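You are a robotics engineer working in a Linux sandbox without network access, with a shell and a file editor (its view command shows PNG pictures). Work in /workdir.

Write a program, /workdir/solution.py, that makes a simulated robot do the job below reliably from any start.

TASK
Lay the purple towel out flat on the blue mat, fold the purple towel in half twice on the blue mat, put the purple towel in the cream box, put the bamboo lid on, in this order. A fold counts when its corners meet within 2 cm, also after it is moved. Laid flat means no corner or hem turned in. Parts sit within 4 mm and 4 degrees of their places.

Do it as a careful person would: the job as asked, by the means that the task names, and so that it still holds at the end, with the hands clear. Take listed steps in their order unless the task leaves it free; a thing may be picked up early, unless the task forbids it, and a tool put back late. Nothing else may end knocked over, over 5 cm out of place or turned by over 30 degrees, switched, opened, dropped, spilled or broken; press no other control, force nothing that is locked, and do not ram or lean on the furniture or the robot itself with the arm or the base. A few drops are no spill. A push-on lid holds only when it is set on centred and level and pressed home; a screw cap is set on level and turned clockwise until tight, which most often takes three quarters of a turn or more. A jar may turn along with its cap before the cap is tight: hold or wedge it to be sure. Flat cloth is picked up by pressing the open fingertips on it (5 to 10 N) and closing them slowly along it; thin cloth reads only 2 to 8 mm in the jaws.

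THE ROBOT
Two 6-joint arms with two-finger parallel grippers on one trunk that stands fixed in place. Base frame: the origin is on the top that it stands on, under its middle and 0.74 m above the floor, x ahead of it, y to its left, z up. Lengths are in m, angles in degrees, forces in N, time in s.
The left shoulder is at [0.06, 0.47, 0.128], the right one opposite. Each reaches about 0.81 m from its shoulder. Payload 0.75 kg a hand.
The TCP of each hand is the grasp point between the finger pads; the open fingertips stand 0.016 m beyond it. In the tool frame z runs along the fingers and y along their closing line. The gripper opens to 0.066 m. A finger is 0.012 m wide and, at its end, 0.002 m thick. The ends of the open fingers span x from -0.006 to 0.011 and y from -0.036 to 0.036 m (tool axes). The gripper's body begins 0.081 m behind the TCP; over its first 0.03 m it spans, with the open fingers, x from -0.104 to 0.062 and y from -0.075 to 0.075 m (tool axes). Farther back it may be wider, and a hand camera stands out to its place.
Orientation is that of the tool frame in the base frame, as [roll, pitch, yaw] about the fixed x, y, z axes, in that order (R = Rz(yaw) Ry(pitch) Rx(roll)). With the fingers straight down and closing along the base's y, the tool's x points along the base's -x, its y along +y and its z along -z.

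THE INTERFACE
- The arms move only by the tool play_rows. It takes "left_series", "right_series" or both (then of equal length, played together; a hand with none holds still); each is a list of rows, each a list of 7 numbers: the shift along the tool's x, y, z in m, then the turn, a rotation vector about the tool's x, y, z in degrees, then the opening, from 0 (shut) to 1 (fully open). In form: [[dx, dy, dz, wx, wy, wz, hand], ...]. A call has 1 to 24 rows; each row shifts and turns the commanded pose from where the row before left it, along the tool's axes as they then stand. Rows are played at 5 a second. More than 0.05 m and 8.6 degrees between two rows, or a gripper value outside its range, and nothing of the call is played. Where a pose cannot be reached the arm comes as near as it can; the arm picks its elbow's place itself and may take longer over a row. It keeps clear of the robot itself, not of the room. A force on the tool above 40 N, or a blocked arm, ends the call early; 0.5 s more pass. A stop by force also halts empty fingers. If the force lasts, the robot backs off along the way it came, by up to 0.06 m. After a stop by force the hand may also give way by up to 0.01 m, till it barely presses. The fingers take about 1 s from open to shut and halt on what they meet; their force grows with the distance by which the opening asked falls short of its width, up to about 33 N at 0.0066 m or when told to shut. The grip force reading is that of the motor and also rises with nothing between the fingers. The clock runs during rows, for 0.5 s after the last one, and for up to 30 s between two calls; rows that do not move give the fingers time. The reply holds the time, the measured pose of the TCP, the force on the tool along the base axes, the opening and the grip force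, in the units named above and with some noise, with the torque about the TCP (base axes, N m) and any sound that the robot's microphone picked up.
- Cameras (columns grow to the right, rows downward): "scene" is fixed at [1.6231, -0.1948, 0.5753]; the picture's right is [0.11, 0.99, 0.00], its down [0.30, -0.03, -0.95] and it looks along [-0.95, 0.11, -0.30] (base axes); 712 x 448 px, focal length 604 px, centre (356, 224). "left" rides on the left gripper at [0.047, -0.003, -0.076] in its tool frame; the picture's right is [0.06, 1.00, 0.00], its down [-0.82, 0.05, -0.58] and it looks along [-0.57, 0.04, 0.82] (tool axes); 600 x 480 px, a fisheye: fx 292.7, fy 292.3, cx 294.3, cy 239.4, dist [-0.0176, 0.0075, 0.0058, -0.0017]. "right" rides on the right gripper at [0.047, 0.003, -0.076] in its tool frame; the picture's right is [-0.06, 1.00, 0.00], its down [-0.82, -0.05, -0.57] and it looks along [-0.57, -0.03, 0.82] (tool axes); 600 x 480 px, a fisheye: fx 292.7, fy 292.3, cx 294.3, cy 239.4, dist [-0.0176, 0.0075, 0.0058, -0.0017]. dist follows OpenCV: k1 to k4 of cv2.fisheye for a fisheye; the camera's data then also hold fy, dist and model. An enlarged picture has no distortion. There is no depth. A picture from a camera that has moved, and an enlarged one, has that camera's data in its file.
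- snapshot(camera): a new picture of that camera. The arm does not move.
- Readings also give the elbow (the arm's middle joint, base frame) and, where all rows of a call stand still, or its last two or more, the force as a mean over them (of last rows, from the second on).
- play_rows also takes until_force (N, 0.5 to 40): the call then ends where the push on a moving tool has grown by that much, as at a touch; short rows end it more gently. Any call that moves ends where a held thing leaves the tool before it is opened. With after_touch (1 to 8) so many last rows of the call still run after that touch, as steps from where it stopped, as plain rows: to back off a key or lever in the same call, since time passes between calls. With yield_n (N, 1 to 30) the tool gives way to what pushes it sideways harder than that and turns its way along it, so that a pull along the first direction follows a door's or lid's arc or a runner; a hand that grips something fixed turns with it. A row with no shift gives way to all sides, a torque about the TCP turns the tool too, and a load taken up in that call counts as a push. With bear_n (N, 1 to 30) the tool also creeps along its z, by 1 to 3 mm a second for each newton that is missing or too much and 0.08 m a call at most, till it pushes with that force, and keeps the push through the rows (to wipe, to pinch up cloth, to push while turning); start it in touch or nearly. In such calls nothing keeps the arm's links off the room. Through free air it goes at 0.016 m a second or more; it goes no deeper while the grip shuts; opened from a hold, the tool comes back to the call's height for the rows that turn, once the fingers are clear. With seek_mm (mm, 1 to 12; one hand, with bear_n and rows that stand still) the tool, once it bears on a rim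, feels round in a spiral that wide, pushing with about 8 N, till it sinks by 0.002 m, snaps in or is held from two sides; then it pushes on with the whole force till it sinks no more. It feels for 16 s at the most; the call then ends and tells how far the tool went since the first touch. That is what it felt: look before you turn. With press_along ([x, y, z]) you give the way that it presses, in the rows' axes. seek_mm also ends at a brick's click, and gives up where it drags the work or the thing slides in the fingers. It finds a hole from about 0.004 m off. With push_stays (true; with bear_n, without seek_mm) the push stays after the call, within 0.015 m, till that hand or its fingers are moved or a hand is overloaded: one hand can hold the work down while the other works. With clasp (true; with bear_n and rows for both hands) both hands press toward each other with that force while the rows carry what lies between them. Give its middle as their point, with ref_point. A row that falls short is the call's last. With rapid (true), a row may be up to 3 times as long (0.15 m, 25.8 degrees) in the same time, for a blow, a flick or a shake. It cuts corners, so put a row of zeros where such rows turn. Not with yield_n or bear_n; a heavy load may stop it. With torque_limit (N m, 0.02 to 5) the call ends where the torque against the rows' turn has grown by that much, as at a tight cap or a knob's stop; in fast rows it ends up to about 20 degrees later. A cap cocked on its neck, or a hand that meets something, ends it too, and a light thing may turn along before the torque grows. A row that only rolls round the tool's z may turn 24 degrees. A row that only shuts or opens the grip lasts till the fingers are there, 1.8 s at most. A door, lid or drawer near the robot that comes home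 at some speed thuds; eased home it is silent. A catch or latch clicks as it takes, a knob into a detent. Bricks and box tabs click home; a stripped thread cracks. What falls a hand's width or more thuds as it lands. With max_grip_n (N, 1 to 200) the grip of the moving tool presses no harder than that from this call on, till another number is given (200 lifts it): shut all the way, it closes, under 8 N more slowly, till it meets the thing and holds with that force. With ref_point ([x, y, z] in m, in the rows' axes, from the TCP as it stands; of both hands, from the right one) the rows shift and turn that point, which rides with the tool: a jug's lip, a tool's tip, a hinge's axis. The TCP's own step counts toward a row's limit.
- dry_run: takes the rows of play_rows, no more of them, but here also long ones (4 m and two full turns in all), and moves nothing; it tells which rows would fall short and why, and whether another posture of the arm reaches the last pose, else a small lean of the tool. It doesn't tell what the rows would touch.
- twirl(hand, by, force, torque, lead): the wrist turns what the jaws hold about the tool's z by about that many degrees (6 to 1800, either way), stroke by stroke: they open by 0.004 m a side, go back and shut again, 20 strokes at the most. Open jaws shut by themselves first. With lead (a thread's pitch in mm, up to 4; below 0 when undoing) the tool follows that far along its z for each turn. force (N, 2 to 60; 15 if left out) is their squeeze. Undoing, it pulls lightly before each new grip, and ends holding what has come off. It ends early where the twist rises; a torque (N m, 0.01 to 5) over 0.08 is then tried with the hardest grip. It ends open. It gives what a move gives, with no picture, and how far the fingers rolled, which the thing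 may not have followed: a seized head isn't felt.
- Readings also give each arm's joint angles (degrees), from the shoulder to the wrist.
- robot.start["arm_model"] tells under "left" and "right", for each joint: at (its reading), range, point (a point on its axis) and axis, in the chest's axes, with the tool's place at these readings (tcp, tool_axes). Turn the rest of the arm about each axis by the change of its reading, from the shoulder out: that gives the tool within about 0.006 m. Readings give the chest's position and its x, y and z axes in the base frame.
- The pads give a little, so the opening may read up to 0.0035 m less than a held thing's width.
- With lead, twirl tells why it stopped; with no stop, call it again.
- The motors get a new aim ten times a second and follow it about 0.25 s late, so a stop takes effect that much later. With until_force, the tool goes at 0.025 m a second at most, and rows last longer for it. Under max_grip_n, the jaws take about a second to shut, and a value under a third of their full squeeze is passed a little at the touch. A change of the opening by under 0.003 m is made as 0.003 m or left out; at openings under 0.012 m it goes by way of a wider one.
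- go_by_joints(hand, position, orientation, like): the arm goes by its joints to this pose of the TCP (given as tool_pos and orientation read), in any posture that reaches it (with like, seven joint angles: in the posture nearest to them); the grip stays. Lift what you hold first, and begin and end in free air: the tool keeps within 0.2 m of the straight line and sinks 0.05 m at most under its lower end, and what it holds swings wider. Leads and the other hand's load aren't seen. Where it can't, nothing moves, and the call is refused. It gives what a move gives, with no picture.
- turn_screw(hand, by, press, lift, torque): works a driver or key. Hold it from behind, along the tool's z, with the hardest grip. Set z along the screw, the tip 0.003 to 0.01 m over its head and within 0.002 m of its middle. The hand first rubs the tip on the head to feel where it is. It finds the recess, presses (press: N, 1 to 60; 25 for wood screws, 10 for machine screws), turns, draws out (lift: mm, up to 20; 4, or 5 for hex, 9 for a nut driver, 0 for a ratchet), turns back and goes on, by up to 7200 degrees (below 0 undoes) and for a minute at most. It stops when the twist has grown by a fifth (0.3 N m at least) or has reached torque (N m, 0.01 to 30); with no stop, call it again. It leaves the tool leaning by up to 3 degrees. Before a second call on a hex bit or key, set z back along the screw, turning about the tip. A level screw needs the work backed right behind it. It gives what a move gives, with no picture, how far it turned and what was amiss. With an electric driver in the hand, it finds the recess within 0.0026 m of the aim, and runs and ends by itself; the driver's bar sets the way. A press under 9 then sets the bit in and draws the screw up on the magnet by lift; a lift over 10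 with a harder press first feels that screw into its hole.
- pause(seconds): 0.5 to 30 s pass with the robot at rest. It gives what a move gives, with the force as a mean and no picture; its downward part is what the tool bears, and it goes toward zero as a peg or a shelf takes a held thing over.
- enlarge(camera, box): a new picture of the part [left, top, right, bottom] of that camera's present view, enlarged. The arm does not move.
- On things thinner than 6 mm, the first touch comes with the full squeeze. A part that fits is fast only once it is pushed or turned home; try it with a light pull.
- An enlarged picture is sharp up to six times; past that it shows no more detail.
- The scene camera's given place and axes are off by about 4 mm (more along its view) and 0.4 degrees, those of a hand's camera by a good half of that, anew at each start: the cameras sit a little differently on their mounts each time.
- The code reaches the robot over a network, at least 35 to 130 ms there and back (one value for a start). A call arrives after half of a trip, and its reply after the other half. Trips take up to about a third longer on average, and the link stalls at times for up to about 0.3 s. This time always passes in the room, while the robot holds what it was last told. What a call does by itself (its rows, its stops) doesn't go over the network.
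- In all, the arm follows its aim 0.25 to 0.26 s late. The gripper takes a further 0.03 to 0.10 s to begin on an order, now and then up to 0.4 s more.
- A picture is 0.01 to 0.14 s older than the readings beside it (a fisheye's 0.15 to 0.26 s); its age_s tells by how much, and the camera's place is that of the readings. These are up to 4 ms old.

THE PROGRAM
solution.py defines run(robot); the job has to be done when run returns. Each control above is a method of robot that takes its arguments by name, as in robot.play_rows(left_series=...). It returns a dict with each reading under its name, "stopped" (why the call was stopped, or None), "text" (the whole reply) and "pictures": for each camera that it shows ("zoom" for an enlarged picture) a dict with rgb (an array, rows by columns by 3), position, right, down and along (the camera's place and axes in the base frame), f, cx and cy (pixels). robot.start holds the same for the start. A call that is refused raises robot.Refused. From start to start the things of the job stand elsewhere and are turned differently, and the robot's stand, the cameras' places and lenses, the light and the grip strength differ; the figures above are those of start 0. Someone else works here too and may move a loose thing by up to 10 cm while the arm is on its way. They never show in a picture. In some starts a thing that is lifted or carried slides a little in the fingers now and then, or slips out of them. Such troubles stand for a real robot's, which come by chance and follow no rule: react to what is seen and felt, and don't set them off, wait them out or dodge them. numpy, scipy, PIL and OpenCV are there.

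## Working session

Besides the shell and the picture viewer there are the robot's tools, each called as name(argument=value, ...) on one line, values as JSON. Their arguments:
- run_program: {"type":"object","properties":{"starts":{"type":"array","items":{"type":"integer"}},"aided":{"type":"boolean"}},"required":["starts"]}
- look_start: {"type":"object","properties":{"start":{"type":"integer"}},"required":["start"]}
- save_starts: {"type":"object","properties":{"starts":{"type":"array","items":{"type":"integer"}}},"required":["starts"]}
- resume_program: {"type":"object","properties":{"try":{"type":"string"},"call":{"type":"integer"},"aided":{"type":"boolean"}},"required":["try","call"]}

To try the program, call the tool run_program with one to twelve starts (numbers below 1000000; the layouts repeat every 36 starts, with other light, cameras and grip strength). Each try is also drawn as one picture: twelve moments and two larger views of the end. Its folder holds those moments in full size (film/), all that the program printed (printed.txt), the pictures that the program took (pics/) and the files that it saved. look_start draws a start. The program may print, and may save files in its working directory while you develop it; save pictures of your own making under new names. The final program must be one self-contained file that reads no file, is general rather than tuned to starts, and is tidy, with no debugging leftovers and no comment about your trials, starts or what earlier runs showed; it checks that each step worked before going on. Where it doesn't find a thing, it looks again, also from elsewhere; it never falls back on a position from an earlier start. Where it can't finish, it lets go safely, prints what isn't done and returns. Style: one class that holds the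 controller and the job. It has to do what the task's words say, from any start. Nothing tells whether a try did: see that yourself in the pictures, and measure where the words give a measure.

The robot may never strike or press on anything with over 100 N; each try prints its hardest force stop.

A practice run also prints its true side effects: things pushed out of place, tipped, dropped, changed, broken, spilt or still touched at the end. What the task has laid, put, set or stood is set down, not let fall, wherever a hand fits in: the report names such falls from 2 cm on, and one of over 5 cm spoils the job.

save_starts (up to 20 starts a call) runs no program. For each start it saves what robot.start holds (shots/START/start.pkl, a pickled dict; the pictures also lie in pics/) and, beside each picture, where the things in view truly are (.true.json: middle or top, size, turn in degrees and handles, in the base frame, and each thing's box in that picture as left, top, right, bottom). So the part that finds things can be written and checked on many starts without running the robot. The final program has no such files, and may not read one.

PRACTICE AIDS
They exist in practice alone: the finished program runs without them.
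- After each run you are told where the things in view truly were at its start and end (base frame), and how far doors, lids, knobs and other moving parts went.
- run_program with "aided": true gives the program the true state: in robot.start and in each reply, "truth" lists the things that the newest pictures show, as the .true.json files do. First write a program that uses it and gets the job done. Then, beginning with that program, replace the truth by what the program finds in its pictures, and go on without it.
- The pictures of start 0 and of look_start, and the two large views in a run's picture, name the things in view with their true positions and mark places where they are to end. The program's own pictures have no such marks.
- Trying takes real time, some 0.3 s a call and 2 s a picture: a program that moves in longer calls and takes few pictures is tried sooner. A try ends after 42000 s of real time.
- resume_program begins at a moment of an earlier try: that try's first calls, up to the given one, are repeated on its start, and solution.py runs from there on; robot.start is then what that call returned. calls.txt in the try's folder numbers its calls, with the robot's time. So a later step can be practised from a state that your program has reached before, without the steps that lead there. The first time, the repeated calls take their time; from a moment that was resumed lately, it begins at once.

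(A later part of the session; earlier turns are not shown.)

View /workdir/view/a.png

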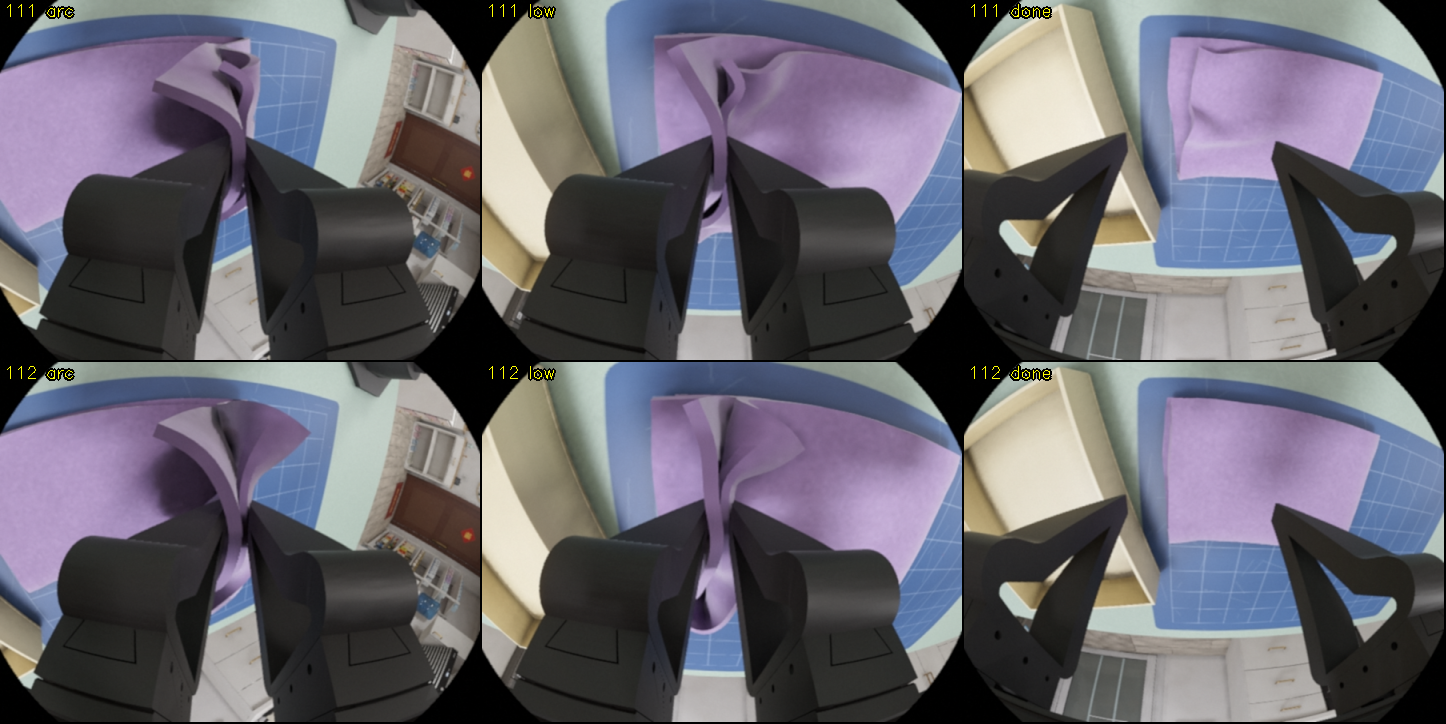

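```bash
cd /workdir/dev; ls; wc -l job.py core.py sight.py; cat mk.sh; cat x_funcs.py; cat x_any.py; cat plan.json
```

```text
awb.py
base.py
cam.py
colstat.py
core.py
core_v10.py
core_v11.py
core_v12.py
core_v13.py
core_v14.py
core_v2.py
core_v5.py
core_v6.py
core_v7.py
core_v8.py
core_v9.py
devjob.py
e1.py
e2.py
e3.py
e4.py
e5.py
e6.py
e7.py
e_cal.py
ecommon.py
ed.py
fit0.py
g.pkl
job.py
job0.py
job_closed.py
job_v1.py
job_v10.py
job_v11.py
job_v12.py
job_v13.py
job_v14.py
job_v2.py
job_v3.py
job_v4.py
job_v5.py
job_v6.py
job_v7.py
job_v8.py
job_v9.py
k.txt
mk.sh
mkstate.py
plan.json
sight.py
sight_v10.py
sight_v11.py
sight_v12.py
sight_v2.py
sight_v5.py
sight_v6.py
sight_v7.py
sight_v8.py
sight_v9.py
sum.sh
t_a.py
t_all.py
t_box.py
t_box2.py
t_bx.py
t_cast.py
t_chk.py
t_cl.py
t_clean.py
t_dbl.py
t_dbl2.py
t_dbl3.py
t_edge.py
t_ekf.py
t_ekf2.py
t_el.py
t_f2.py
t_f2b.py
t_f3.py
t_f4.py
t_f5.py
t_f6.py
t_f7.py
t_fit.py
t_fold.py
t_gap.py
t_gap2.py
t_gap3.py
t_gap4.py
t_gap5.py
t_hang.py
t_ib.py
t_in.py
t_j.py
t_lay.py
t_list.py
t_m.py
t_m2.py
t_m3.py
t_m4.py
t_mat.py
t_meet.py
t_moved.py
t_moved2.py
t_moved3.py
t_out.py
t_out2.py
t_pb.py
t_rel.py
t_replay.py
t_seq.py
t_st.py
t_tips.py
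t_top.py
t_v.py
t_ways.py
t_z.py
t_z3.py
tools.py
variants.json
x_any.py
x_body.py
x_body_closed.py
x_body_ridge.py
x_box.py
x_diag.py
x_fold.py
x_funcs.py
x_head.py
x_lid.py
x_nudge.py
x_stack.py
x_stack_body.py
x_stuck.py
  750 job.py
  410 core.py
  259 sight.py
 1419 total
#!/bin/bash
# mk.sh clean | dev [extra]
cd /workdir
if [ "$1" = clean ]; then cat dev/core.py dev/sight.py dev/job.py > solution.py; else cat dev/core.py dev/sight.py dev/job.py dev/devjob.py $2 > solution.py; fi
python -m py_compile solution.py && python -m pyflakes solution.py 2>/dev/null | head
def order2():
    c = np.array(j.robot.known['purple towel']['own_corners']); o = np.argsort(c[:, 1]); ORD.extend([*o[:2][np.argsort(c[o[:2], 2])], *o[2:][np.argsort(-c[o[2:], 2])]])
def zoom(tag, at, half=60):
    j.reading = j.robot.pause(seconds=0.5); j.just_moved = False
    q = project(j.box_seen, np.array(at)); box = [int(q[0] - half), int(q[1] - 0.75 * half), int(q[0] + half), int(q[1] + 0.75 * half)]
    Z.append((tag, j.robot.enlarge(camera='scene', box=box)['pictures']['zoom']['rgb'])); pickle.dump(Z, open('zoom.pkl', 'wb'))
def fold():
    j.box_seen = j.picture('scene'); order2(); j.fold_along(args[0]); rep('MAT', np.array([0, 1.]), 'left')
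def carry(inset=0.035, shots=False, laying=LAYING, boxed=True):
    towel = j.survey(4 * LAYER); near_right, near_left, far_left, far_right = quad_of(towel)[0]
    inward = unit(near_left + far_left - near_right - far_right); edge = near_right + inset * unit(far_right - near_right); home = edge + 0.08 * inward
    way, middle = -heading(j.box[3] - 9), j.box[:2] - 0.021 * across(heading(j.box[3]))
    if not boxed: way, middle = heading(bearing(inward) - 9), home
    j.scoop('right', towel, edge, inward, 4); rep('scooped', inward)
    if shots: zoom('scooped', [*edge + 0.05 * inward, 0.03])
    j.carry_stack(home, inward, [(-0.028, 0.055), (-0.01, 0.08), (0.04, 0.16), (0.04, 0.25)]); rep('hanging', inward)
    if shots: zoom('hanging', [*home + 0.04 * inward, 0.19], 80)
    j.carry_stack(middle, way, laying[:4]); j.carry_stack(middle, way, laying[4:]); rep('laid', way)
    if shots and not boxed: zoom('laid', [*edge + 0.06 * inward, 0.03])
    return way
def jaws(way, start, end, tilts, drift, n=10, **k):
    pin = j.inner_tip('right', way, start); j.holding.clear()
    j.play({'right': [pinning(pin - [*drift * s * way, 0], way, start + s * (end - start), tilts[0] + s * (tilts[1] - tilts[0])) for s in np.linspace(0, 1, n + 1)[1:]]}, **k)
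    rep('opened', way); print('   pin moved', f((j.inner_tip('right', way, end) - pin)[:2] @ way), 'z', f(j.inner_tip('right', way, end)[2])); return pin
def lift(way, tag='UP', o=FULL_OPENING):
    pin = j.inner_tip('right', way, o)
    j.move({'right': [pinning(pin + [0, 0, rise], way, o, 2) for rise in (0.004, 0.06)]}); rep(tag, way)
def smooth(way, pin, ahead=0.04, force=3, drift=0.008, floor=0.005):
    at = np.array([*pin[:2] + ahead * way, 0])
    j.move({'right': [pinning(at + [0, 0, h], way, 0.012, 0) for h in (0.07, floor + 4 * LAYER)]}, grip=0.012 / FULL_OPENING)
    j.play({'right': [[*j.pose('right'), 0.012 / FULL_OPENING]] * 3}, bear_n=force); rep('pressed', way)
    jaws(way, 0.012, FULL_OPENING, (0, 0), drift, bear_n=force); lift(way, 'SMOOTH')
HEM = [(0.05, 0.2), (0.05, 0.135), (0.035, 0.105), (0.0, 0.075), (-0.022, 0.055), (-0.03, 0.042), (-0.027, 0.024)]
def hem(inset=0.095, shots=True, laying=HEM, boxed=False):
    towel = j.survey(4 * LAYER); near_right, near_left, far_left, far_right = quad_of(towel)[0]
    inward = unit(far_left + far_right - near_right - near_left); edge = near_right + inset * unit(near_left - near_right); home = edge + 0.0715 * inward
    rep('BEFORE', inward)
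    way, middle = (across(heading(j.box[3])), j.box[:2] + (0.095 - inset) * heading(j.box[3]) + 0.01 * across(heading(j.box[3]))) if boxed else (inward, home)
    j.scoop('right', towel, edge, inward, 4); rep('scooped', inward)
    if shots: zoom('scooped', [*edge + 0.05 * inward, 0.03])
    j.carry_stack(home, inward, [(-0.02, 0.055), (-0.005, 0.08), (0.03, 0.14), (0.03, 0.2)]); rep('hanging', inward)
    if shots: zoom('hanging', [*home + 0.03 * inward, 0.15], 70); shot('hanging')
    j.carry_stack(middle, way, laying[:4]); j.carry_stack(middle, way, laying[4:]); rep('laid', way)
    if shots and not boxed: zoom('laid', [*edge + 0.06 * inward, 0.03])
    return way

def held(p, z, bear, tilt, roll=0):
    w = heading(bear); return swung('right', posture('right', p, z, yaw_across(w)), tilt * w + roll * across(w))
def rel(tag, way):
    c = true(); p = j.pose('right'); R = np.array([[way[0], way[1], 0], [-way[1], way[0], 0], [0, 0, 1]])
    print(tag, f"o{j.reading['right_opening']*1000:.1f} z{p[2]*1000:.0f} lean", (R[:2, :2] @ p[4:]).round().astype(int), 'Ar-tip', f((c[0] - p[:3]) @ R.T), 'rel', f((c[1:] - c[0]) @ R.T), 'top', j.robot.known['purple towel']['top_z'], 'spread', round(1000 * np.linalg.norm(c[:, None, :2] - c[:, :2], axis=-1).max()))
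def box(share=0.5, hang=0, lay=None, shots=True, off=0.008):
    towel = j.survey(4 * LAYER); near_right, near_left, far_left, far_right = quad_of(towel)[0]
    inward = unit(far_left + far_right - near_right - near_left); edge = near_right + share * (near_left - near_right); home = edge + 0.0715 * inward; b0 = bearing(inward)
    way = -across(heading(j.box[3])); b1 = bearing(way); middle = j.box[:2] + off * way + (share - 0.5) * 0.189 * across(way)
    Z.append(('mat', j.views[-1]['rgb'])); j.scoop('right', towel, edge, inward, 4); rel('scooped', inward)
    j.move({'right': [held(home + a * inward, z, b0, t) for a, z, t in ((-0.02, 0.05, 15), (-0.005, 0.08, max(hang, 0)))]}, grip=0); rel('low', inward)
    j.move({'right': [held(home + 0.01 * inward, z, b0 + d, hang) for z, d in ((0.12, -10), (0.16, -50), (0.21, -90))]}, grip=0); rel('lifted', heading(b0 - 90))
    lay = lay or [(0.035, 0.22, hang, 0), (0.05, 0.14, hang, 0), (0.04, 0.108, hang, 0), (0.0, 0.075, hang, 0), (-0.022, 0.055, hang / 2 + 5, 0), (-0.03, 0.042, 15, 0), (-0.027, 0.024, 21, 0)]
    for part in (lay[:1], lay[1:3], lay[3:4], lay[4:5], lay[5:]):
        j.move({'right': [held(middle + a * way + l * across(way), z, b1, t) for a, z, t, l in part]}, grip=0); rel('stage', way)
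        if shots and part[0] in (lay[0], lay[3]): zoom('stage', j.pose('right')[:3] - [0, 0, 0.03], 70)
    if shots: zoom('laid', j.pose('right')[:3], 60)
    j.release_stack(way); rel('UP', way)
    j.travel({'right': posture('right', j.box[:2] - 0.03 * heading(j.box[3]), 0.2, j.box[3])}); shot('in box')
def pat(hand, spot, yaw, floor=0, force=4, grip=0.7, tag='pat', way=np.array([0, 1.])):
    j.move({hand: [posture(hand, spot, floor + h, yaw) for h in (0.06, 4 * LAYER)]}, grip=grip)
    j.play({hand: [[*j.pose(hand), grip]] * 4}, bear_n=force)
    j.move({hand: [j.pose(hand) + [0, 0, 0.05, 0, 0, 0]]}); rep(tag, way, hand)
def pat2(*insets):
    c = true()[0]
    for a, b in insets: pat('left', c[:2] + [a, b], 0)
def patbox(*places):
    way = -across(heading(j.box[3]))
    for a, l in places: pat('right', j.box[:2] + a * way + l * across(way), j.box[3], 0.004, way=way)
def lay(t=-5, drag=1):
    return [(a, z, tt, drag * l) for a, z, tt, l in [(0.035,0.22,t,-0.03),(0.05,0.14,t,-0.03),(0.042,0.108,t,-0.03),(0.003,0.075,t,-0.03),(-0.022,0.055,t/2+6,-0.025),(-0.032,0.04,15,-0.012),(-0.031,0.028,21,0.005),(-0.026,0.024,21,0.016)]]
def spath(t):
    s = (t - 21) / 44
    return [(0.08 - 0.027 * s, 0.2, t), (0.08 - 0.027 * s, 0.175, t), (0.062 - 0.022 * s, 0.148 - 0.013 * s, t), (0.012 - 0.012 * s, 0.1 - 0.005 * s, t), (-0.027 - 0.004 * s, 0.07, min(t, 55)), (-0.038 - 0.003 * s, 0.052, min(t, 42)), (-0.035, 0.024, 21)]
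def loose(t=65, inset=0.035, skew=9, boxed=False, shots=True, path=None, off=(0, 0.021)):
    towel = j.survey(4 * LAYER); near_right, near_left, far_left, far_right = quad_of(towel)[0]
    inward = unit(near_left + far_left - near_right - far_right); edge = near_right + inset * unit(far_right - near_right); home = edge + 0.08 * inward; b0 = bearing(inward)
    b1, middle = b0 - skew, home
    if boxed: b1 = j.box[3] - skew; middle = j.box[:2] + off[0] * heading(j.box[3]) + off[1] * across(heading(j.box[3]))
    way = heading(b1)
    def at(p, z, b, tilt):
        q = posture('right', p, z, b - 90); return swung('right', q, max(tilt - q[4:] @ heading(b), 0) * heading(b))
    rel('BEFORE', inward); j.scoop('right', towel, edge, inward, 4); rel('scooped', inward); assert j.reading['right_opening'] > 0.008
    j.move({'right': [at(home + a * inward, z, b0, 21) for a, z in ((-0.028, 0.055), (-0.01, 0.08), (0.04, 0.16), (0.04, 0.24))]}, grip=0)
    path = path or spath(t)
    if boxed: j.move({'right': [at(middle + path[0][0] * way, 0.25, b1, path[0][2])]}, grip=0)
    for n, part in enumerate((path[:2], path[2:4], path[4:7], path[7:])):
        if not part: continue
        j.move({'right': [at(middle + a * way, z, b1, tt) for a, z, tt in part]}, grip=0); rel('stage', way)
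        if shots: zoom('stage', [*middle + 0.02 * way, 0.06 if n else 0.1], 70)
    j.release_stack(way); rel('UP', heading(b1 + skew))
    if shots: zoom('up', [*middle, 0.04], 70)
    if boxed: j.travel({'right': posture('right', j.box[:2] - 0.03 * heading(j.box[3]), 0.2, j.box[3])}); shot('in box')
def clear():
    middle = true()[0][:2] + [0.071, 0.094]; yaw = 0
    right = max(left_wall(j.box)[:, 1].max() + 0.07, j.mat[1] - MAT_HALF[1] + 0.03)
    shift = np.maximum([j.mat[0] - 0.09, right + FOLDED_TWICE[0] / 2] - middle, 0)
    if np.linalg.norm(shift) > 0.008:
        j.move({"left": [posture("left", middle, height, yaw) for height in (0.06, 3 * LAYER)]}, grip=1.0)
        here = j.pose("left")
        j.play({"left": [[*here + [*share * shift, 0, 0, 0, 0], 1] for share in [0] * 3 + [*np.linspace(0, 1, 9)]]}, bear_n=3)
        j.move({"left": [j.pose("left") + [0, 0, 0.05, 0, 0, 0]]})
def dpath(t=21, drag=0.03, z=0.02):
    return [(a + 0.01, h, tt) for a, h, tt in spath(t)] + [(-0.025 - drag * s, z, 21) for s in (0.33, 0.67, 1)]
def go(): j.box_seen = j.picture('scene')
def real():
    towel = j.survey(4 * LAYER); rel('BEFORE', np.array([0, 1.])); print('quad', f(quad_of(towel)[0]))
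    try: j.put_in_box(towel); print('OK')
    except Setback as e: print('SETBACK', e)
    rel('BOXED', -heading(j.box[3])); v = [v for v in j.views if v['step'] == 'find_box' and v['name'] == 'right'][-1]; Z.append(('box', v['rgb'])); Z.append(('last', j.views[-1]['rgb'])); pickle.dump(Z, open('zoom.pkl', 'wb'))
    print('Ar in box', f((true()[0][:2] - j.box[:2]) @ turn(j.box[3])[:2, :2]))
def nip(hand, spot, yaw, grip, force, rows=12):
    j.move({hand: [posture(hand, spot, h, yaw) for h in (0.06, 0.04)]}, grip=grip)
    j.play({hand: [[*j.pose(hand), row] for row in [grip] * rows + [0]]}, bear_n=force); o = j.reading[hand + '_opening']; z = j.pose(hand)[2]
    j.move({hand: [j.pose(hand) + [0, 0, 0.015, 0, 0, 0]]}, grip=0)
    print('nip', grip, force, f'o{o*1000:.1f} z{z*1000:.0f} lifted o{j.reading[hand + "_opening"]*1000:.1f}', 'corner z', f(true()[:, 2]), 't', j.reading['t'])
    j.move({hand: [j.pose(hand) - [0, 0, 0.01, 0, 0, 0]]}, grip=0); j.release([hand], grip + 0.15, (0, 0, 0.03))
def nips():
    j.survey(4 * LAYER); c = true()[0][:2]; j.travel({'right': posture('right', c + [0.04, 0.04], 0.075, 0)}, 0.3)
    for k, (g, force) in enumerate([(0.25, 4), (0.35, 4), (0.45, 4), (0.35, 7), (0.25, 7), (0.45, 2)]): nip('right', c + [0.035 + 0.05 * (k % 2), 0.04 + 0.045 * (k // 2)], 0, g, force)
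def order4():
    c = np.array(j.robot.known['purple towel']['own_corners']); ORD.extend(np.argsort(c[:, 2])); print(f(c))
def big(tag, hand, at, half=50):
    v = j.look(hand); q = project(v, np.array(at)); box = [int(q[0] - half), int(q[1] - 0.8 * half), int(q[0] + half), int(q[1] + 0.8 * half)]
    Z.append((tag, j.robot.enlarge(camera=hand, box=box)['pictures']['zoom']['rgb'])); pickle.dump(Z, open('zoom.pkl', 'wb'))
def watch_down(held=0.006):
    hand, inward = 'left', np.array([0, 1.]); rep('held', inward, hand); shot('held', 'left'); at = [*true()[0][:2] + [0.015, 0.01], 0.025]
    j.travel({'right': posture('right', true()[0][:2] + [-0.03, -0.075], 0.075, 60)}); big('held', 'right', at, 70)
    pin, opening = j.inner_tip(hand, inward, held), held + 0.033
    stages = np.linspace((held, j.pose(hand)[4:] @ inward), (opening, 0), 11)[1:]
    j.holding.clear()
    for part in (stages[:4], stages[4:7], stages[7:]):
        j.play({hand: [pinning(pin, inward, *stage) for stage in part]}); rep('open', inward, hand); big('open', 'right', at, 70)
    pin = j.inner_tip(hand, inward, opening)
    j.play({hand: [pinning(pin + [*-out * inward, rise], inward, opening + 0.6 * out, 0) for out, rise in ((0.002, 0.004), (0.006, 0.012), (0.012, 0.03), (0.012, 0.06))]})
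    rep('up', inward, hand); big('up', 'right', at, 70)
def finish2():
    j.let_down('left', np.array([0, 1.]), 0.006); j.look('left'); rep('DOWN', np.array([0, 1.]), 'left')
    j.slide_clear(true()[1][:2] + [0.071, 0.0945], 0)
def judge():
    towel = j.survey(4 * LAYER); rep('MAT', np.array([0, 1.]), 'left'); Z.append(('mat', j.views[-1]['rgb'])); pickle.dump(Z, open('zoom.pkl', 'wb'))
    ok = j.progress(towel, 1); print('judged', ok, f(quad_of(towel)[1]), [l.strip() for l in open('log.txt') if 'GAP' in l][-1:]); return towel
def transport(towel):
    cs = lambda *a: TowelJob.carry_stack(j, *a)
    def spy(_, origin, inward, stages):
        for part in ([stages] if len(stages) < 5 else [stages[:2], stages[2:3], stages[3:]]):
            cs(origin, inward, part); shot('stage'); rel('   stage', inward)
    Dev.carry_stack = spy
    try: j.put_in_box(towel); print('OK')
    except Setback as e: print('SETBACK', e)
    rel('BOXED', -heading(j.box[3])); print([l.strip() for l in open('log.txt') if 'GAP' in l][-1:]); Z.append(('last', j.views[-1]['rgb'])); pickle.dump(Z, open('zoom.pkl', 'wb'))
ARC = ((0.02, 0.035, 0, 0), (0.1, 0.065, 0, 0), (0.3, 0.11, 0, 0), (0.62, 0.12, 0, 0))
DOWN = ((0.04, 0.1, 0, 0), (0.015, 0.075, 0, 0), (0.004, 0.05, 0, 0))
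TARC, TDOWN = ((0.02,0.035,0,0),(0.1,0.07,15,0),(0.3,0.12,45,0),(0.62,0.125,35,0)), ((0.04,0.1,15,0),(0.015,0.075,5,0),(0.004,0.05,0,0))
def fold2(arc=TARC, down=TDOWN, inset=0.05, short=0.0335, scoop=None, pictures=False):
    towel = args[0]; j.look('left'); j.look('right'); order2(); Y = np.array([0, 1.]); c = true(); print('F1 right', f((c[1] - c[0])[:2]), 'left', f((c[2] - c[3])[:2]))
    if scoop: SCOOPS[2] = scoop
    near_right, near_left, far_left, far_right = quad_of(towel)[0]
    along = unit(near_right + far_right - near_left - far_left); outward, yaw = across(along), bearing(across(along))
    j.scoop('left', towel, near_left + inset * unit(far_left - near_left), along, 2); rep('  scooped', Y, 'left')
    start, corner = j.pose('left')[:2], near_right; offset = (inset - 0.003) * outward - short * along
    def at(p, z, lean, twist): return swung('left', posture('left', p, z, yaw + twist), -lean * along)
    poses = [at(start + share * (corner + offset - start), *rest) for share, *rest in arc]
    for part in ([poses[:-1], poses[-1:]] if pictures else [poses]):
        j.move({'left': part}, grip=0); v = j.look('left'); Z.append(('arc', v.rgb)); rep('  arc', Y, 'left')
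    corner = corner_near(v, corner, 2 * LAYER); print('  corner', f(corner - near_right), 'lean', j.pose('left')[4:].round())
    j.move({'left': [at(corner + offset - back * along, *rest) for back, *rest in down]})
    j.settle({'left': posture('left', corner + offset, 0.036, yaw)}); shot('low', 'left'); rep('  low', Y, 'left')
    j.let_down('left', -along, 0.006); j.move({'left': [posture('left', corner + [0.05, 0.03], 0.13, 0)]}, grip=1.0); shot('done', 'left'); rep('MAT', Y, 'left')

def experiment(j):
    global CAP
    CAP = 3000
    import json
    k = int(open('/workdir/dev/k.txt').read()); open('/workdir/dev/k.txt', 'w').write(str(k + 1))
    plan = json.load(open('/workdir/dev/plan.json'))[k]; print('VARIANT', plan)
    st, args = pickle.load(open('/workdir/runs/' + plan[0] + '.pkl', 'rb')); vars(j).update(st); j.mat_doubt = np.zeros((6, 6))
    for th in j.robot.truth or []: j.robot.known[th['name']] = th
    ORD = []; Z = []; f = lambda a: str((np.asarray(a) * 1000).round().astype(int).tolist()).replace(', ', ' ')
    def true():
        c = np.array(j.robot.known['purple towel']['own_corners'])
        if not ORD: ORD.extend(np.argsort(c[:, 2]))
        return c[ORD]
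    def rep(tag, way, hand='right'):
        c = true(); R = np.array([[way[0], way[1], 0], [-way[1], way[0], 0], [0, 0, 1]]); t = j.robot.known['purple towel']
        print(tag, f"o{j.reading[hand + '_opening']*1000:.1f}", 'tip', f(j.pose(hand)[:3]), 'bottom', f(c[0]), 'rel', f((c[1:] - c[0]) @ R.T), 'top', t['top_z'], 'spread', round(1000 * np.linalg.norm(c[:, None, :2] - c[:, :2], axis=-1).max()))
    def shot(tag, hand='right'):
        Z.append((tag, j.picture(hand).rgb)); pickle.dump(Z, open('zoom.pkl', 'wb'))
    space = globals() | locals()
    exec(open('/workdir/dev/x_funcs.py').read(), space)
    exec(plan[1], space)
[["098_start124/s128","fold2(scoop=(0.046,0.035,0.004))"],
 ["098_start124/s128","fold2(scoop=(0.056,0.045,0.005),short=0.0375)"]]
```

```bash
cd /workdir/dev; sed -n 1,420p job.py
```

```text
class TowelJob:
    """Spreads the towel, folds it twice, puts it in the box and closes the box."""

    def __init__(self, robot):
        self.robot = robot
        self.reading = robot.start
        self.offsets = {hand: np.zeros(9) for hand in HANDS}
        self.doubt = {hand: np.diag(OFFSET_SPREAD**2) for hand in HANDS}
        self.mat_doubt = np.diag([0.025, 0.025, 0, 0, 0, 0])**2
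        self.mounts = {hand: [] for hand in HANDS}
        self.cast = {}
        self.grip = {hand: 1.0 for hand in HANDS}
        self.holding = set()
        self.mat = self.box = self.box_seen = self.lid = self.load_at = None
        self.knob_offset = 0.0
        self.just_moved = False
        self.tried_tips = []
        self.doubled = self.layered = False
        self.laid_ways = []
        self.overreach = [0.0, 0.0]
        self.undone = ["lay the towel flat", "fold it once", "fold it twice", "put it in the box", "put the lid on"]

    def run(self):
        steps = list(self.undone)
        try:
            self.find_mat()
            self.pack_towel(steps)
            self.close_box()
            self.undone = []
        except (Setback, self.robot.Refused) as problem:
            print(f"Stopped: {problem}.")
        self.recover()
        print("Not done: " + ", ".join(self.undone) + "." if self.undone else "The job is done.")

    # ------------------------------------------------------------ moving

    def pose(self, hand):
        """The hand's pose: its reading, corrected by the joints' offsets."""
        tcp, axes = read_pose(self.reading, hand)
        error = error_model(hand, tcp, axes) @ self.offsets[hand]
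        axes = rotation(error[3:]) @ axes
        return pose_of(hand, tcp + error[:3] + TCP_TO_TIP * axes[:, 2], axes)

    def aim(self, hand, pose):
        axes = axes_of(pose)
        tcp = pose[:3] - TCP_TO_TIP * axes[:, 2]
        error = np.zeros(6)
        for _ in range(2):
            error = error_model(hand, tcp - error[:3], rotation(-error[3:]) @ axes) @ self.offsets[hand]
        return with_sag(hand, *eased(hand, tcp - error[:3], rotation(-error[3:]) @ axes))

    def play(self, paths, **options):
        """One call through poses that have the grip as a seventh number."""
        series, longest = {}, LONGEST_ROW * (3 if options.get("rapid") else 1)
        for hand, path in paths.items():
            tcp, axes = with_sag(hand, *read_pose(self.reading, hand))
            rows = series[hand + "_series"] = []
            for pose in path:
                next_tcp, next_axes = self.aim(hand, pose)
                row = np.array([(next_tcp - tcp) @ axes, Rotation.from_matrix(axes.T @ next_axes).as_rotvec(degrees=True)])
                row *= (longest / np.maximum(np.linalg.norm(row, axis=1), longest))[:, None]
                rows.append([*row.ravel().tolist(), float(np.clip(pose[6], 0, 1))])
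                tcp, axes = tcp + axes @ row[0], axes @ rotation(np.radians(row[1]))
            self.grip[hand] = rows[-1][6]
        self.reading, self.just_moved = self.robot.play_rows(**series, **options), True
        if "right" in self.holding:
            self.load_at = self.pose("right")
        stopped = self.reading["stopped"]
        if stopped and "left the tool" not in stopped:
            raise Setback(stopped)
        lost = {hand for hand in self.holding if self.reading[hand + "_opening"] < 0.0012}
        if lost:
            self.holding -= lost
            raise Setback("the load slipped out of the fingers")

    def plan(self, ways, grip, step):
        last = {hand: np.append(self.pose(hand), self.grip[hand] if grip is None else grip) for hand in ways}
        paths = {hand: [] for hand in ways}
        for goals in zip(*ways.values()):
            goals = {hand: np.append(goal[:6], last[hand][6]) for hand, goal in zip(ways, goals)}
            changes = [goals[hand] - last[hand] for hand in ways]
            count = 1 + int(max(max(np.linalg.norm(change[:3]) / step,
                                    (abs(change[3]) + np.linalg.norm(change[4:6])) / 8) for change in changes))
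            for hand in ways:
                paths[hand] += list(np.linspace(last[hand], goals[hand], count + 1)[1:])
            last = goals
        return {hand: np.array(path) for hand, path in paths.items()}

    def move(self, ways, grip=None, step=0.04):
        """Lead each hand through its list of poses; the hands pass their waypoints together."""
        failures = 0
        while len(next(iter(ways.values()))):
            paths = self.plan(ways, grip, step)
            self.play({hand: path[:24] for hand, path in paths.items()})
            gaps = np.max([np.linalg.norm((path[:24, :6] - self.pose(hand)) * np.repeat([1, 0.002], 3), axis=1)
                           for hand, path in paths.items()], axis=0)
            arrived = gaps[-1] < 0.03 and not self.reading["stopped"]
            failures += not arrived
            if failures > 3:
                raise Setback("a hand does not get to its place")
            done = len(gaps) if arrived else min(gaps.argmin() + 1, len(gaps) - 1)
            ways = {hand: path[done:] for hand, path in paths.items()}

    def settle(self, goals, within=0.0025):
        """Go to the poses, and again while the joints' friction leaves a hand short of its own."""
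        for _ in range(3):
            self.move({hand: [goal] for hand, goal in goals.items()})
            if all(np.linalg.norm((self.pose(hand) - goal)[:3]) < within for hand, goal in goals.items()):
                break

    def travel(self, goals, grip=1.0):
        """Take empty hands to their poses, above all that stands on the table; an idle hand goes aside."""
        ways = {}
        for hand in HANDS:
            if hand in goals or hand not in self.holding:
                now, goal = self.pose(hand), goals[hand] if hand in goals else posture(hand, *PARKING[hand])
                ends = [pose if pose[2] > CLEAR_HEIGHT else posture(hand, pose[:2], CLEAR_HEIGHT, pose[3]) for pose in (now, goal)]
                if hand in goals or np.linalg.norm((now - goal)[:3]) > 0.03:
                    ways[hand] = [*ends, goal]
        for hand, other in (HANDS, HANDS[::-1]):
            if len(ways) == 2 and np.linalg.norm((self.pose(hand) - ways[other][-1])[:2]) < 0.22:
                self.move({hand: ways.pop(hand)}, grip)
        if ways:
            self.move(ways, grip)

    def release(self, hands, grip, retreat=(0.0, 0.0, 0.05)):
        self.holding -= set(hands)
        self.play({hand: [[*self.pose(hand), grip]] for hand in hands})
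        self.move({hand: [self.pose(hand) + [*retreat, 0, 0, 0]] for hand in hands})

    def recover(self):
        """Set down what the hands still hold, open them and take them out of the way."""
        for step in (self.bend_elbows, self.set_down, lambda: self.travel({})):
            try:
                step()
            except (Setback, self.robot.Refused) as problem:
                print(f"While clearing the hands: {problem}.")
                self.holding.clear()

    def bend_elbows(self):
        """An arm that is nearly straight stalls on its own friction in straight moves, but not by its joints."""
        for hand in HANDS:
            if self.reading[hand + "_joint angles"][3] < 20:
                tcp = read_pose(self.reading, hand)[0]
                goal = tcp + 0.07 * unit(SHOULDER[hand] - tcp) + [0, 0, 0.05]
                self.reading = self.robot.go_by_joints(hand=hand, position=goal.tolist(), orientation=self.reading[hand + "_orientation"])

    def set_down(self):
        if self.holding and self.lid is not None:
            self.put_lid_back()
        elif self.holding:
            ways = {}
            for hand in self.holding:
                now = self.pose(hand)
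                y = np.clip(now[1], *self.mat[1] + ([0.16, 0.25] if hand == "left" else [-0.11, -0.08]))
                x = self.mat[0] + (0.07 if now[0] < self.mat[0] else -0.1)
                ways[hand] = [posture(hand, (now[0], y), max(now[2], 0.08), now[3]), posture(hand, (x, y), 0.03, now[3])]
            self.move(ways)
            self.release(list(ways), 0.7)

    # ------------------------------------------------------------ looking

    def picture(self, camera):
        """Pictures lag behind the readings, so the arms come to rest first."""
        if self.just_moved:
            self.reading, self.just_moved = self.robot.pause(seconds=0.5), False
        picture = self.robot.snapshot(camera=camera)["pictures"][camera]
        if camera not in self.cast:
            self.cast[camera] = colour_cast(make_view(picture))
        return make_view(picture, self.cast[camera])

    def look(self, hand, by_mat=True):
        """A picture of the hand's camera. The mat's lines in it tell the camera's place and the joints' offsets."""
        view = self.picture(hand)
        tcp, axes = read_pose(self.reading, hand)
        if self.reading[hand + "_opening"] > 0.0655 and tcp[2] > 0.2:
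            shift = mount_shift(view, tcp, axes)
            if shift is not None:
                self.mounts[hand].append(shift)
        if self.mounts[hand]:
            view.at = view.at + axes @ np.median(self.mounts[hand], axis=0)
        model, doubt = error_model(hand, tcp, axes), self.doubt[hand]
        error, variance = model @ self.offsets[hand], model @ doubt @ model.T + np.diag(PLAY_SPREAD**2) + self.mat_doubt
        fit = fit_to_mat(view, tcp, error, variance, self.mat) if by_mat else None
        view.exact = fit is not None
        if view.exact:
            gain = doubt @ model.T @ np.linalg.inv(variance)
            self.offsets[hand] = self.offsets[hand] + gain @ (fit[0] - error)
            self.doubt[hand] = doubt - gain @ (variance - fit[1]) @ gain.T
            mat_error = self.mat_doubt @ np.linalg.solve(variance, fit[0] - error)
            self.mat[:2] -= mat_error[:2]
            error, self.mat_doubt = fit[0] - mat_error, np.zeros((6, 6))
        return move_view(view, tcp, error)

    def find_mat(self):
        """Find the mat with the scene camera, and tie both hands' readings to it."""
        for _ in range(3):
            view = self.picture("scene")
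            plan = from_above(view, mat_mask(view).astype(np.float32) - table_mask(view), 0.0, 2)
            self.mat, score = match_rectangle(plan, MAT_HALF, (0.2, 0.4, -0.4), WORKTOP, 0.0)
            if score > 0.35:
                break
            self.travel({})
        else:
            raise Setback("the mat is not in sight")
        loose = list(HANDS)
        for offset, height in (((-0.08, 0.0), 0.29), ((-0.02, 0.02), 0.24), ((-0.12, -0.02), 0.2)):
            sides = {"left": (0, 0.16), "right": (0, -0.19)}
            self.travel({hand: posture(hand, self.mat[:2] + offset + sides[hand], height, 0) for hand in HANDS})
            for hand in list(loose):
                if self.look(hand).exact:
                    loose.remove(hand)
            if not loose:
                return
        raise Setback("a hand's camera does not make out the mat")

    def towel_spots(self):
        """Places to look for the towel: where the scene camera shows it, then all along the table."""
        view = self.picture("scene")
        mask = morph(from_above(view, towel_mask(view, 0.3), 0.01) > 0.5, cv2.MORPH_CLOSE, 9) & WORKTOP
        count, labels, stats, _ = cv2.connectedComponentsWithStats(mask.astype(np.uint8))
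        spots = [self.mat[:2] + [0, side] for side in (0.0, 0.3, -0.3)]
        if count > 1 and stats[1:, 4].max() * CELL**2 > 0.004:
            spots.insert(0, PLAN[labels == 1 + stats[1:, 4].argmax()].mean(0))
        return spots

    def hand_for(self, spot):
        return "left" if spot[1] > self.mat[1] - MAT_HALF[1] + 0.05 else "right"

    def survey(self, height):
        """The towel's outline and creases, seen from as many places as it takes."""
        for spot in self.towel_spots():
            aims, views = {self.hand_for(spot): spot - [0.04, 0]}, []
            if abs(spot[1] - self.mat[1]) < 0.15:
                aims = {"left": spot + [-0.06, 0.13], "right": spot + [-0.06, -0.13]}
            while len(views) < 5:
                self.travel({hand: posture(hand, np.maximum(aim, [0.2, -1]), 0, 0, standoff=0.32) for hand, aim in aims.items()})
                views += [self.look(hand) for hand in aims]
                towel = outline_of(views, height)
                if towel is None or towel.unseen.sum() < 8:
                    break
                unseen = towel.points[towel.unseen]
                missing = unseen[cKDTree([view.at[:2] for view in views]).query(unseen)[0].argmax()]
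                aims = {self.hand_for(missing): missing}
            if towel is not None:
                towel.creases = max((creases_of(view, height) for view in views), key=len)
                return towel
        raise Setback("the towel is not in sight")

    def find_case(self, places, height, weights, refine, where, by_mat):
        """The pose of the box or the lid, seen from straight above it by the right hand."""
        for place in places:
            for _ in range(3):
                spot = place[:2] - 0.02 * heading(place[2])
                self.travel({"right": posture("right", spot, 0.255 + height, place[2])})
                view = self.look("right", by_mat)
                plan = from_above(view, np.where(in_sight(view), warmth(view) - 0.1, 0), height, 2)
                found, score = match_rectangle(np.where(where[::2, ::2], plan, -0.14), CASE_HALF, weights, where & WORKTOP, place[2])
                if score < 0.05:
                    break
                if np.linalg.norm(found[:2] - place[:2]) > 0.035:
                    found[2] = place[2] + np.clip(found[2] - place[2], -25, 25)
                elif abs(found[2] - place[2]) < 12:
                    pose, hits = refine(view, np.array([*found[:2], height, found[2], 0, 0]))
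                    if np.sort(hits)[1] > 0.5:
                        return pose, view
                place = found
        raise Setback("the box or the lid is not in sight")

    def places(self, known, sides):
        """Where to look for a thing (x, y, yaw): where it was last seen, then at these distances from the mat."""
        return ([] if known is None else [known[[0, 1, 3]]]) + [np.array([0.33, self.mat[1] + side, 0]) for side in sides]

    def find_box(self):
        self.box, view = self.find_case(self.places(self.box, (-0.36, -0.52, -0.2)), RIM_HEIGHT, (-0.6, 1.6, -1), fit_box,
                                        PLAN[..., 1] < self.mat[1] + MAT_HALF[1], True)
        self.box_seen = self.picture("scene")
        return view

    def find_lid(self):
        """The lid's pose: on the table or, once it has been carried, also on the box or leaning on its wall."""
        depth = depth_in(self.box, PLAN)
        rests = [(self.places(self.lid, (-0.58, -0.42, -0.2)), PLUG + PLATE, 0, depth < 0)]
        if self.lid is not None:
            rests.insert(int(depth_in(self.box, self.load_at[:2]) < 0.02), (self.places(self.load_at, ()), RIM_HEIGHT + PLATE, 0, depth > -0.1))
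            rests.append((self.places(self.load_at, ()), 0.04, 18, depth < 0))
        for places, height, tilt, where in rests:
            lean = [0, 0, 0, 0, *tilt * unit(self.box[:2] - (self.box if self.lid is None else self.lid)[:2])]
            with suppress(Setback):
                return self.find_case(places, height, (0.6, 0.4, -1), lambda view, guess: fit_lid(view, guess + lean), where, False)[0]
        raise Setback("the lid is not in sight")

    def box_moved(self):
        """Whether the box's foot, as the scene camera sees it, has changed since the box was found."""
        before, now = self.box_seen, self.picture("scene")
        toward = (PLAN - self.box[:2]) @ unit(now.at[:2] - self.box[:2])
        band = (np.abs(depth_in(self.box, PLAN)) < 0.035) & (toward > 0.02)
        if self.lid is not None:
            band &= depth_in(self.lid, PLAN) < -0.04
        for view in (before, now):
            band &= from_above(view, in_sight(view) & ~morph(towel_mask(view, 0.2), cv2.MORPH_DILATE, 7)) > 0.99
        was, stands = (from_above(view, np.clip(warmth(view), 0, 0.15))[band] for view in (before, now))
        return band.any() and np.mean(np.abs(stands - was) > 0.08) > 0.08

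    # ------------------------------------------------------------ the towel

    def pack_towel(self, steps):
        """Look at the towel, take the step that its state calls for, and so on until it lies in the box."""
        folds = -1
        for _ in range(50):
            try:
                if self.box is None or self.box_moved():
                    self.find_box()
                    self.make_room()
                towel = self.survey(LAYER * 2**min(folds + 1, 2))
                folds = self.progress(towel, folds)
                self.undone = steps[folds + 1:]
                (self.spread, self.fold_across, self.fold_along, self.put_in_box)[folds + 1](towel)
                if folds == 2:
                    self.undone = steps[-1:]
                    return
            except Setback as problem:
                print(f"Trying again: {problem}.")
                self.recover()
        raise Setback("the towel does not come to lie as it should")

    def progress(self, towel, folds):
        """The number of good folds that the towel now has, at most one more than before; -1 unless it is flat."""
        quad, _ = quad_of(towel)
        overhang = (np.abs(quad - self.mat[:2]) - MAT_HALF).max()
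        if folds >= 1 and has_size(towel, FOLDED_TWICE, 0.016):
            return 2 if self.corners_meet(towel, {"right": 0}, 2) else -1
        if folds >= 0 and has_size(towel, FOLDED_ONCE, 0.012) and overhang < 0.06:
            return 1 if self.corners_meet(towel, {"left": 1, "right": 0}, 1) else -1
        square = abs(bearing(quad[1] - quad[0]) - 90) < 8
        return 0 if lies_flat(towel) and overhang < 0.004 and square and quad[:, 0].min() > 0.17 else -1

    def corners_meet(self, towel, indices, folds):
        """Look at the layers from just outside the quad's loose corners (an index for each hand).

        A top layer that falls short shows its edge; one that reaches too far makes the folded towel longer."""
        quad, top = quad_of(towel)[0], LAYER * 2**folds
        sides = {hand: np.array(sorted(quad[[index - 1, index - 3]] - quad[index], key=np.linalg.norm))
                 for hand, index in indices.items()}
        self.travel({hand: posture(hand, quad[index] + [0.032, -0.015] @ unit(sides[hand]), 0.095 + top, bearing(sides[hand][0]))
                     for hand, index in indices.items()})
        for hand, index in indices.items():
            gap = corner_gap(self.look(hand), quad[index], unit(sides[hand]), top)
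            uneven = 2 * (np.linalg.norm(sides[hand][folds - 1]) - EVEN_FOLDS[folds - 1])
            if max(np.linalg.norm(gap), uneven) > MOST_GAP:
                self.overreach[folds - 1] += np.clip(gap[folds - 1] - uneven, -0.0025, 0.0025)
                return False
        return True

    def found_again(self, hand, towel, spot, height):
        """A spot by the towel's outline, as the hand's camera now shows it from close by."""
        near = outline_of([self.look(hand)], height)
        shift = near and shift_between(towel, near, spot)
        if shift is None:
            raise Setback("the towel is not where it was")
        return spot + shift

    def pinch(self, towel, spots, grip):
        """Press the open fingertips on the cloth and close them. Spots: a hand's place and yaw."""
        def pose(hand, height):
            spot, yaw = spots[hand]
            return posture(hand, spot, height, level_yaw(hand, spot, yaw), True)

        hands = list(spots)
        self.travel({hand: pose(hand, 0.05 + LAYER) for hand in hands}, grip)
        spots = {hand: (self.found_again(hand, towel, spot, LAYER), yaw) for hand, (spot, yaw) in spots.items()}
        self.settle({hand: pose(hand, 0.012 + LAYER) for hand in hands}, 0.003)
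        self.move({hand: [pose(hand, LAYER)] for hand in hands})
        self.play({hand: [[*self.pose(hand), row] for row in [grip] * 4 + [0]] for hand in hands}, bear_n=5)
        self.holding |= set(hands)
        self.move({hand: [pose(hand, 0.04 + LAYER)] for hand in hands}, grip=0)

    def pinch_edge(self, towel, left, right, way):
        """Take a long edge by its two ends; way is 1 for the far edge and -1 for the near one."""
        along = unit(right - left)
        inward = -way * across(along)
        self.pinch(towel, {"left": (left + EDGE_INSET * along + EDGE_BITE * inward, bearing(along)),
                           "right": (right - EDGE_INSET * along + EDGE_BITE * inward, bearing(-along))}, EDGE_GRIP)

    def pair(self, way, y, gap, yaws=(-90, 90)):
        """Poses for both hands, a gap apart, along a list of (x, height)."""
        return {hand: [posture(hand, (x, y + side * gap / 2), height, yaw, height < 0.015) for x, height in way]
                for hand, side, yaw in zip(HANDS, (1, -1), yaws)}

    def towel_place(self):
        """Where the flat towel is to lie: the x of its near edge and the y of its middle."""
        right = max(-0.07, left_wall(self.box)[:, 1].max() + BOX_GAP, self.mat[1] - MAT_HALF[1] + 0.025)
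        return np.clip(0.2, self.mat[0] - 0.168, self.mat[0] - 0.14), min(right + TOWEL_LENGTH / 2, self.mat[1] + LEEWAY)

    def make_room(self):
        """Nudge the box aside if it stands where the flat towel has to lie."""
        wall = left_wall(self.box)
        excess = np.clip(wall[:, 1] + BOX_GAP - (self.towel_place()[1] - TOWEL_LENGTH / 2), 0, 0.04)
        if excess.max() > 0.01:
            spot, out = np.average(wall, axis=0, weights=excess + 0.4 * excess.sum()), across(heading(self.box[3]))
            start, end = (posture("right", spot + away * out, 0.035, self.box[3])
                          for away in (0.02, -(excess.mean() + excess.max()) / 2))
            self.travel({"right": start}, 0)
            self.move({"right": [end, start]}, step=0.008)
            self.travel({}, 0)
            self.find_box()

    def spread(self, towel):
        """Lay the towel down by its diagonal, which opens a long edge; then lay it out by its long edges in turn."""
        doubled, self.doubled = self.doubled, False
        edges = {-1: upper_edge(towel)} if doubled else {}
        if towel.area > OPEN_AREA and len(self.laid_ways) < 5:
            first = -self.laid_ways[-1] if self.laid_ways else 1
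            edges = {way: outer_edge(towel, way) for way in (first, -first)}
        way = next((way for way, edge in edges.items() if edge), None)
        if self.hand_for(towel.points.mean(0)) == "right" or self.layered and towel.area < OPEN_AREA:
            self.shake_out(towel)
        elif way:
```

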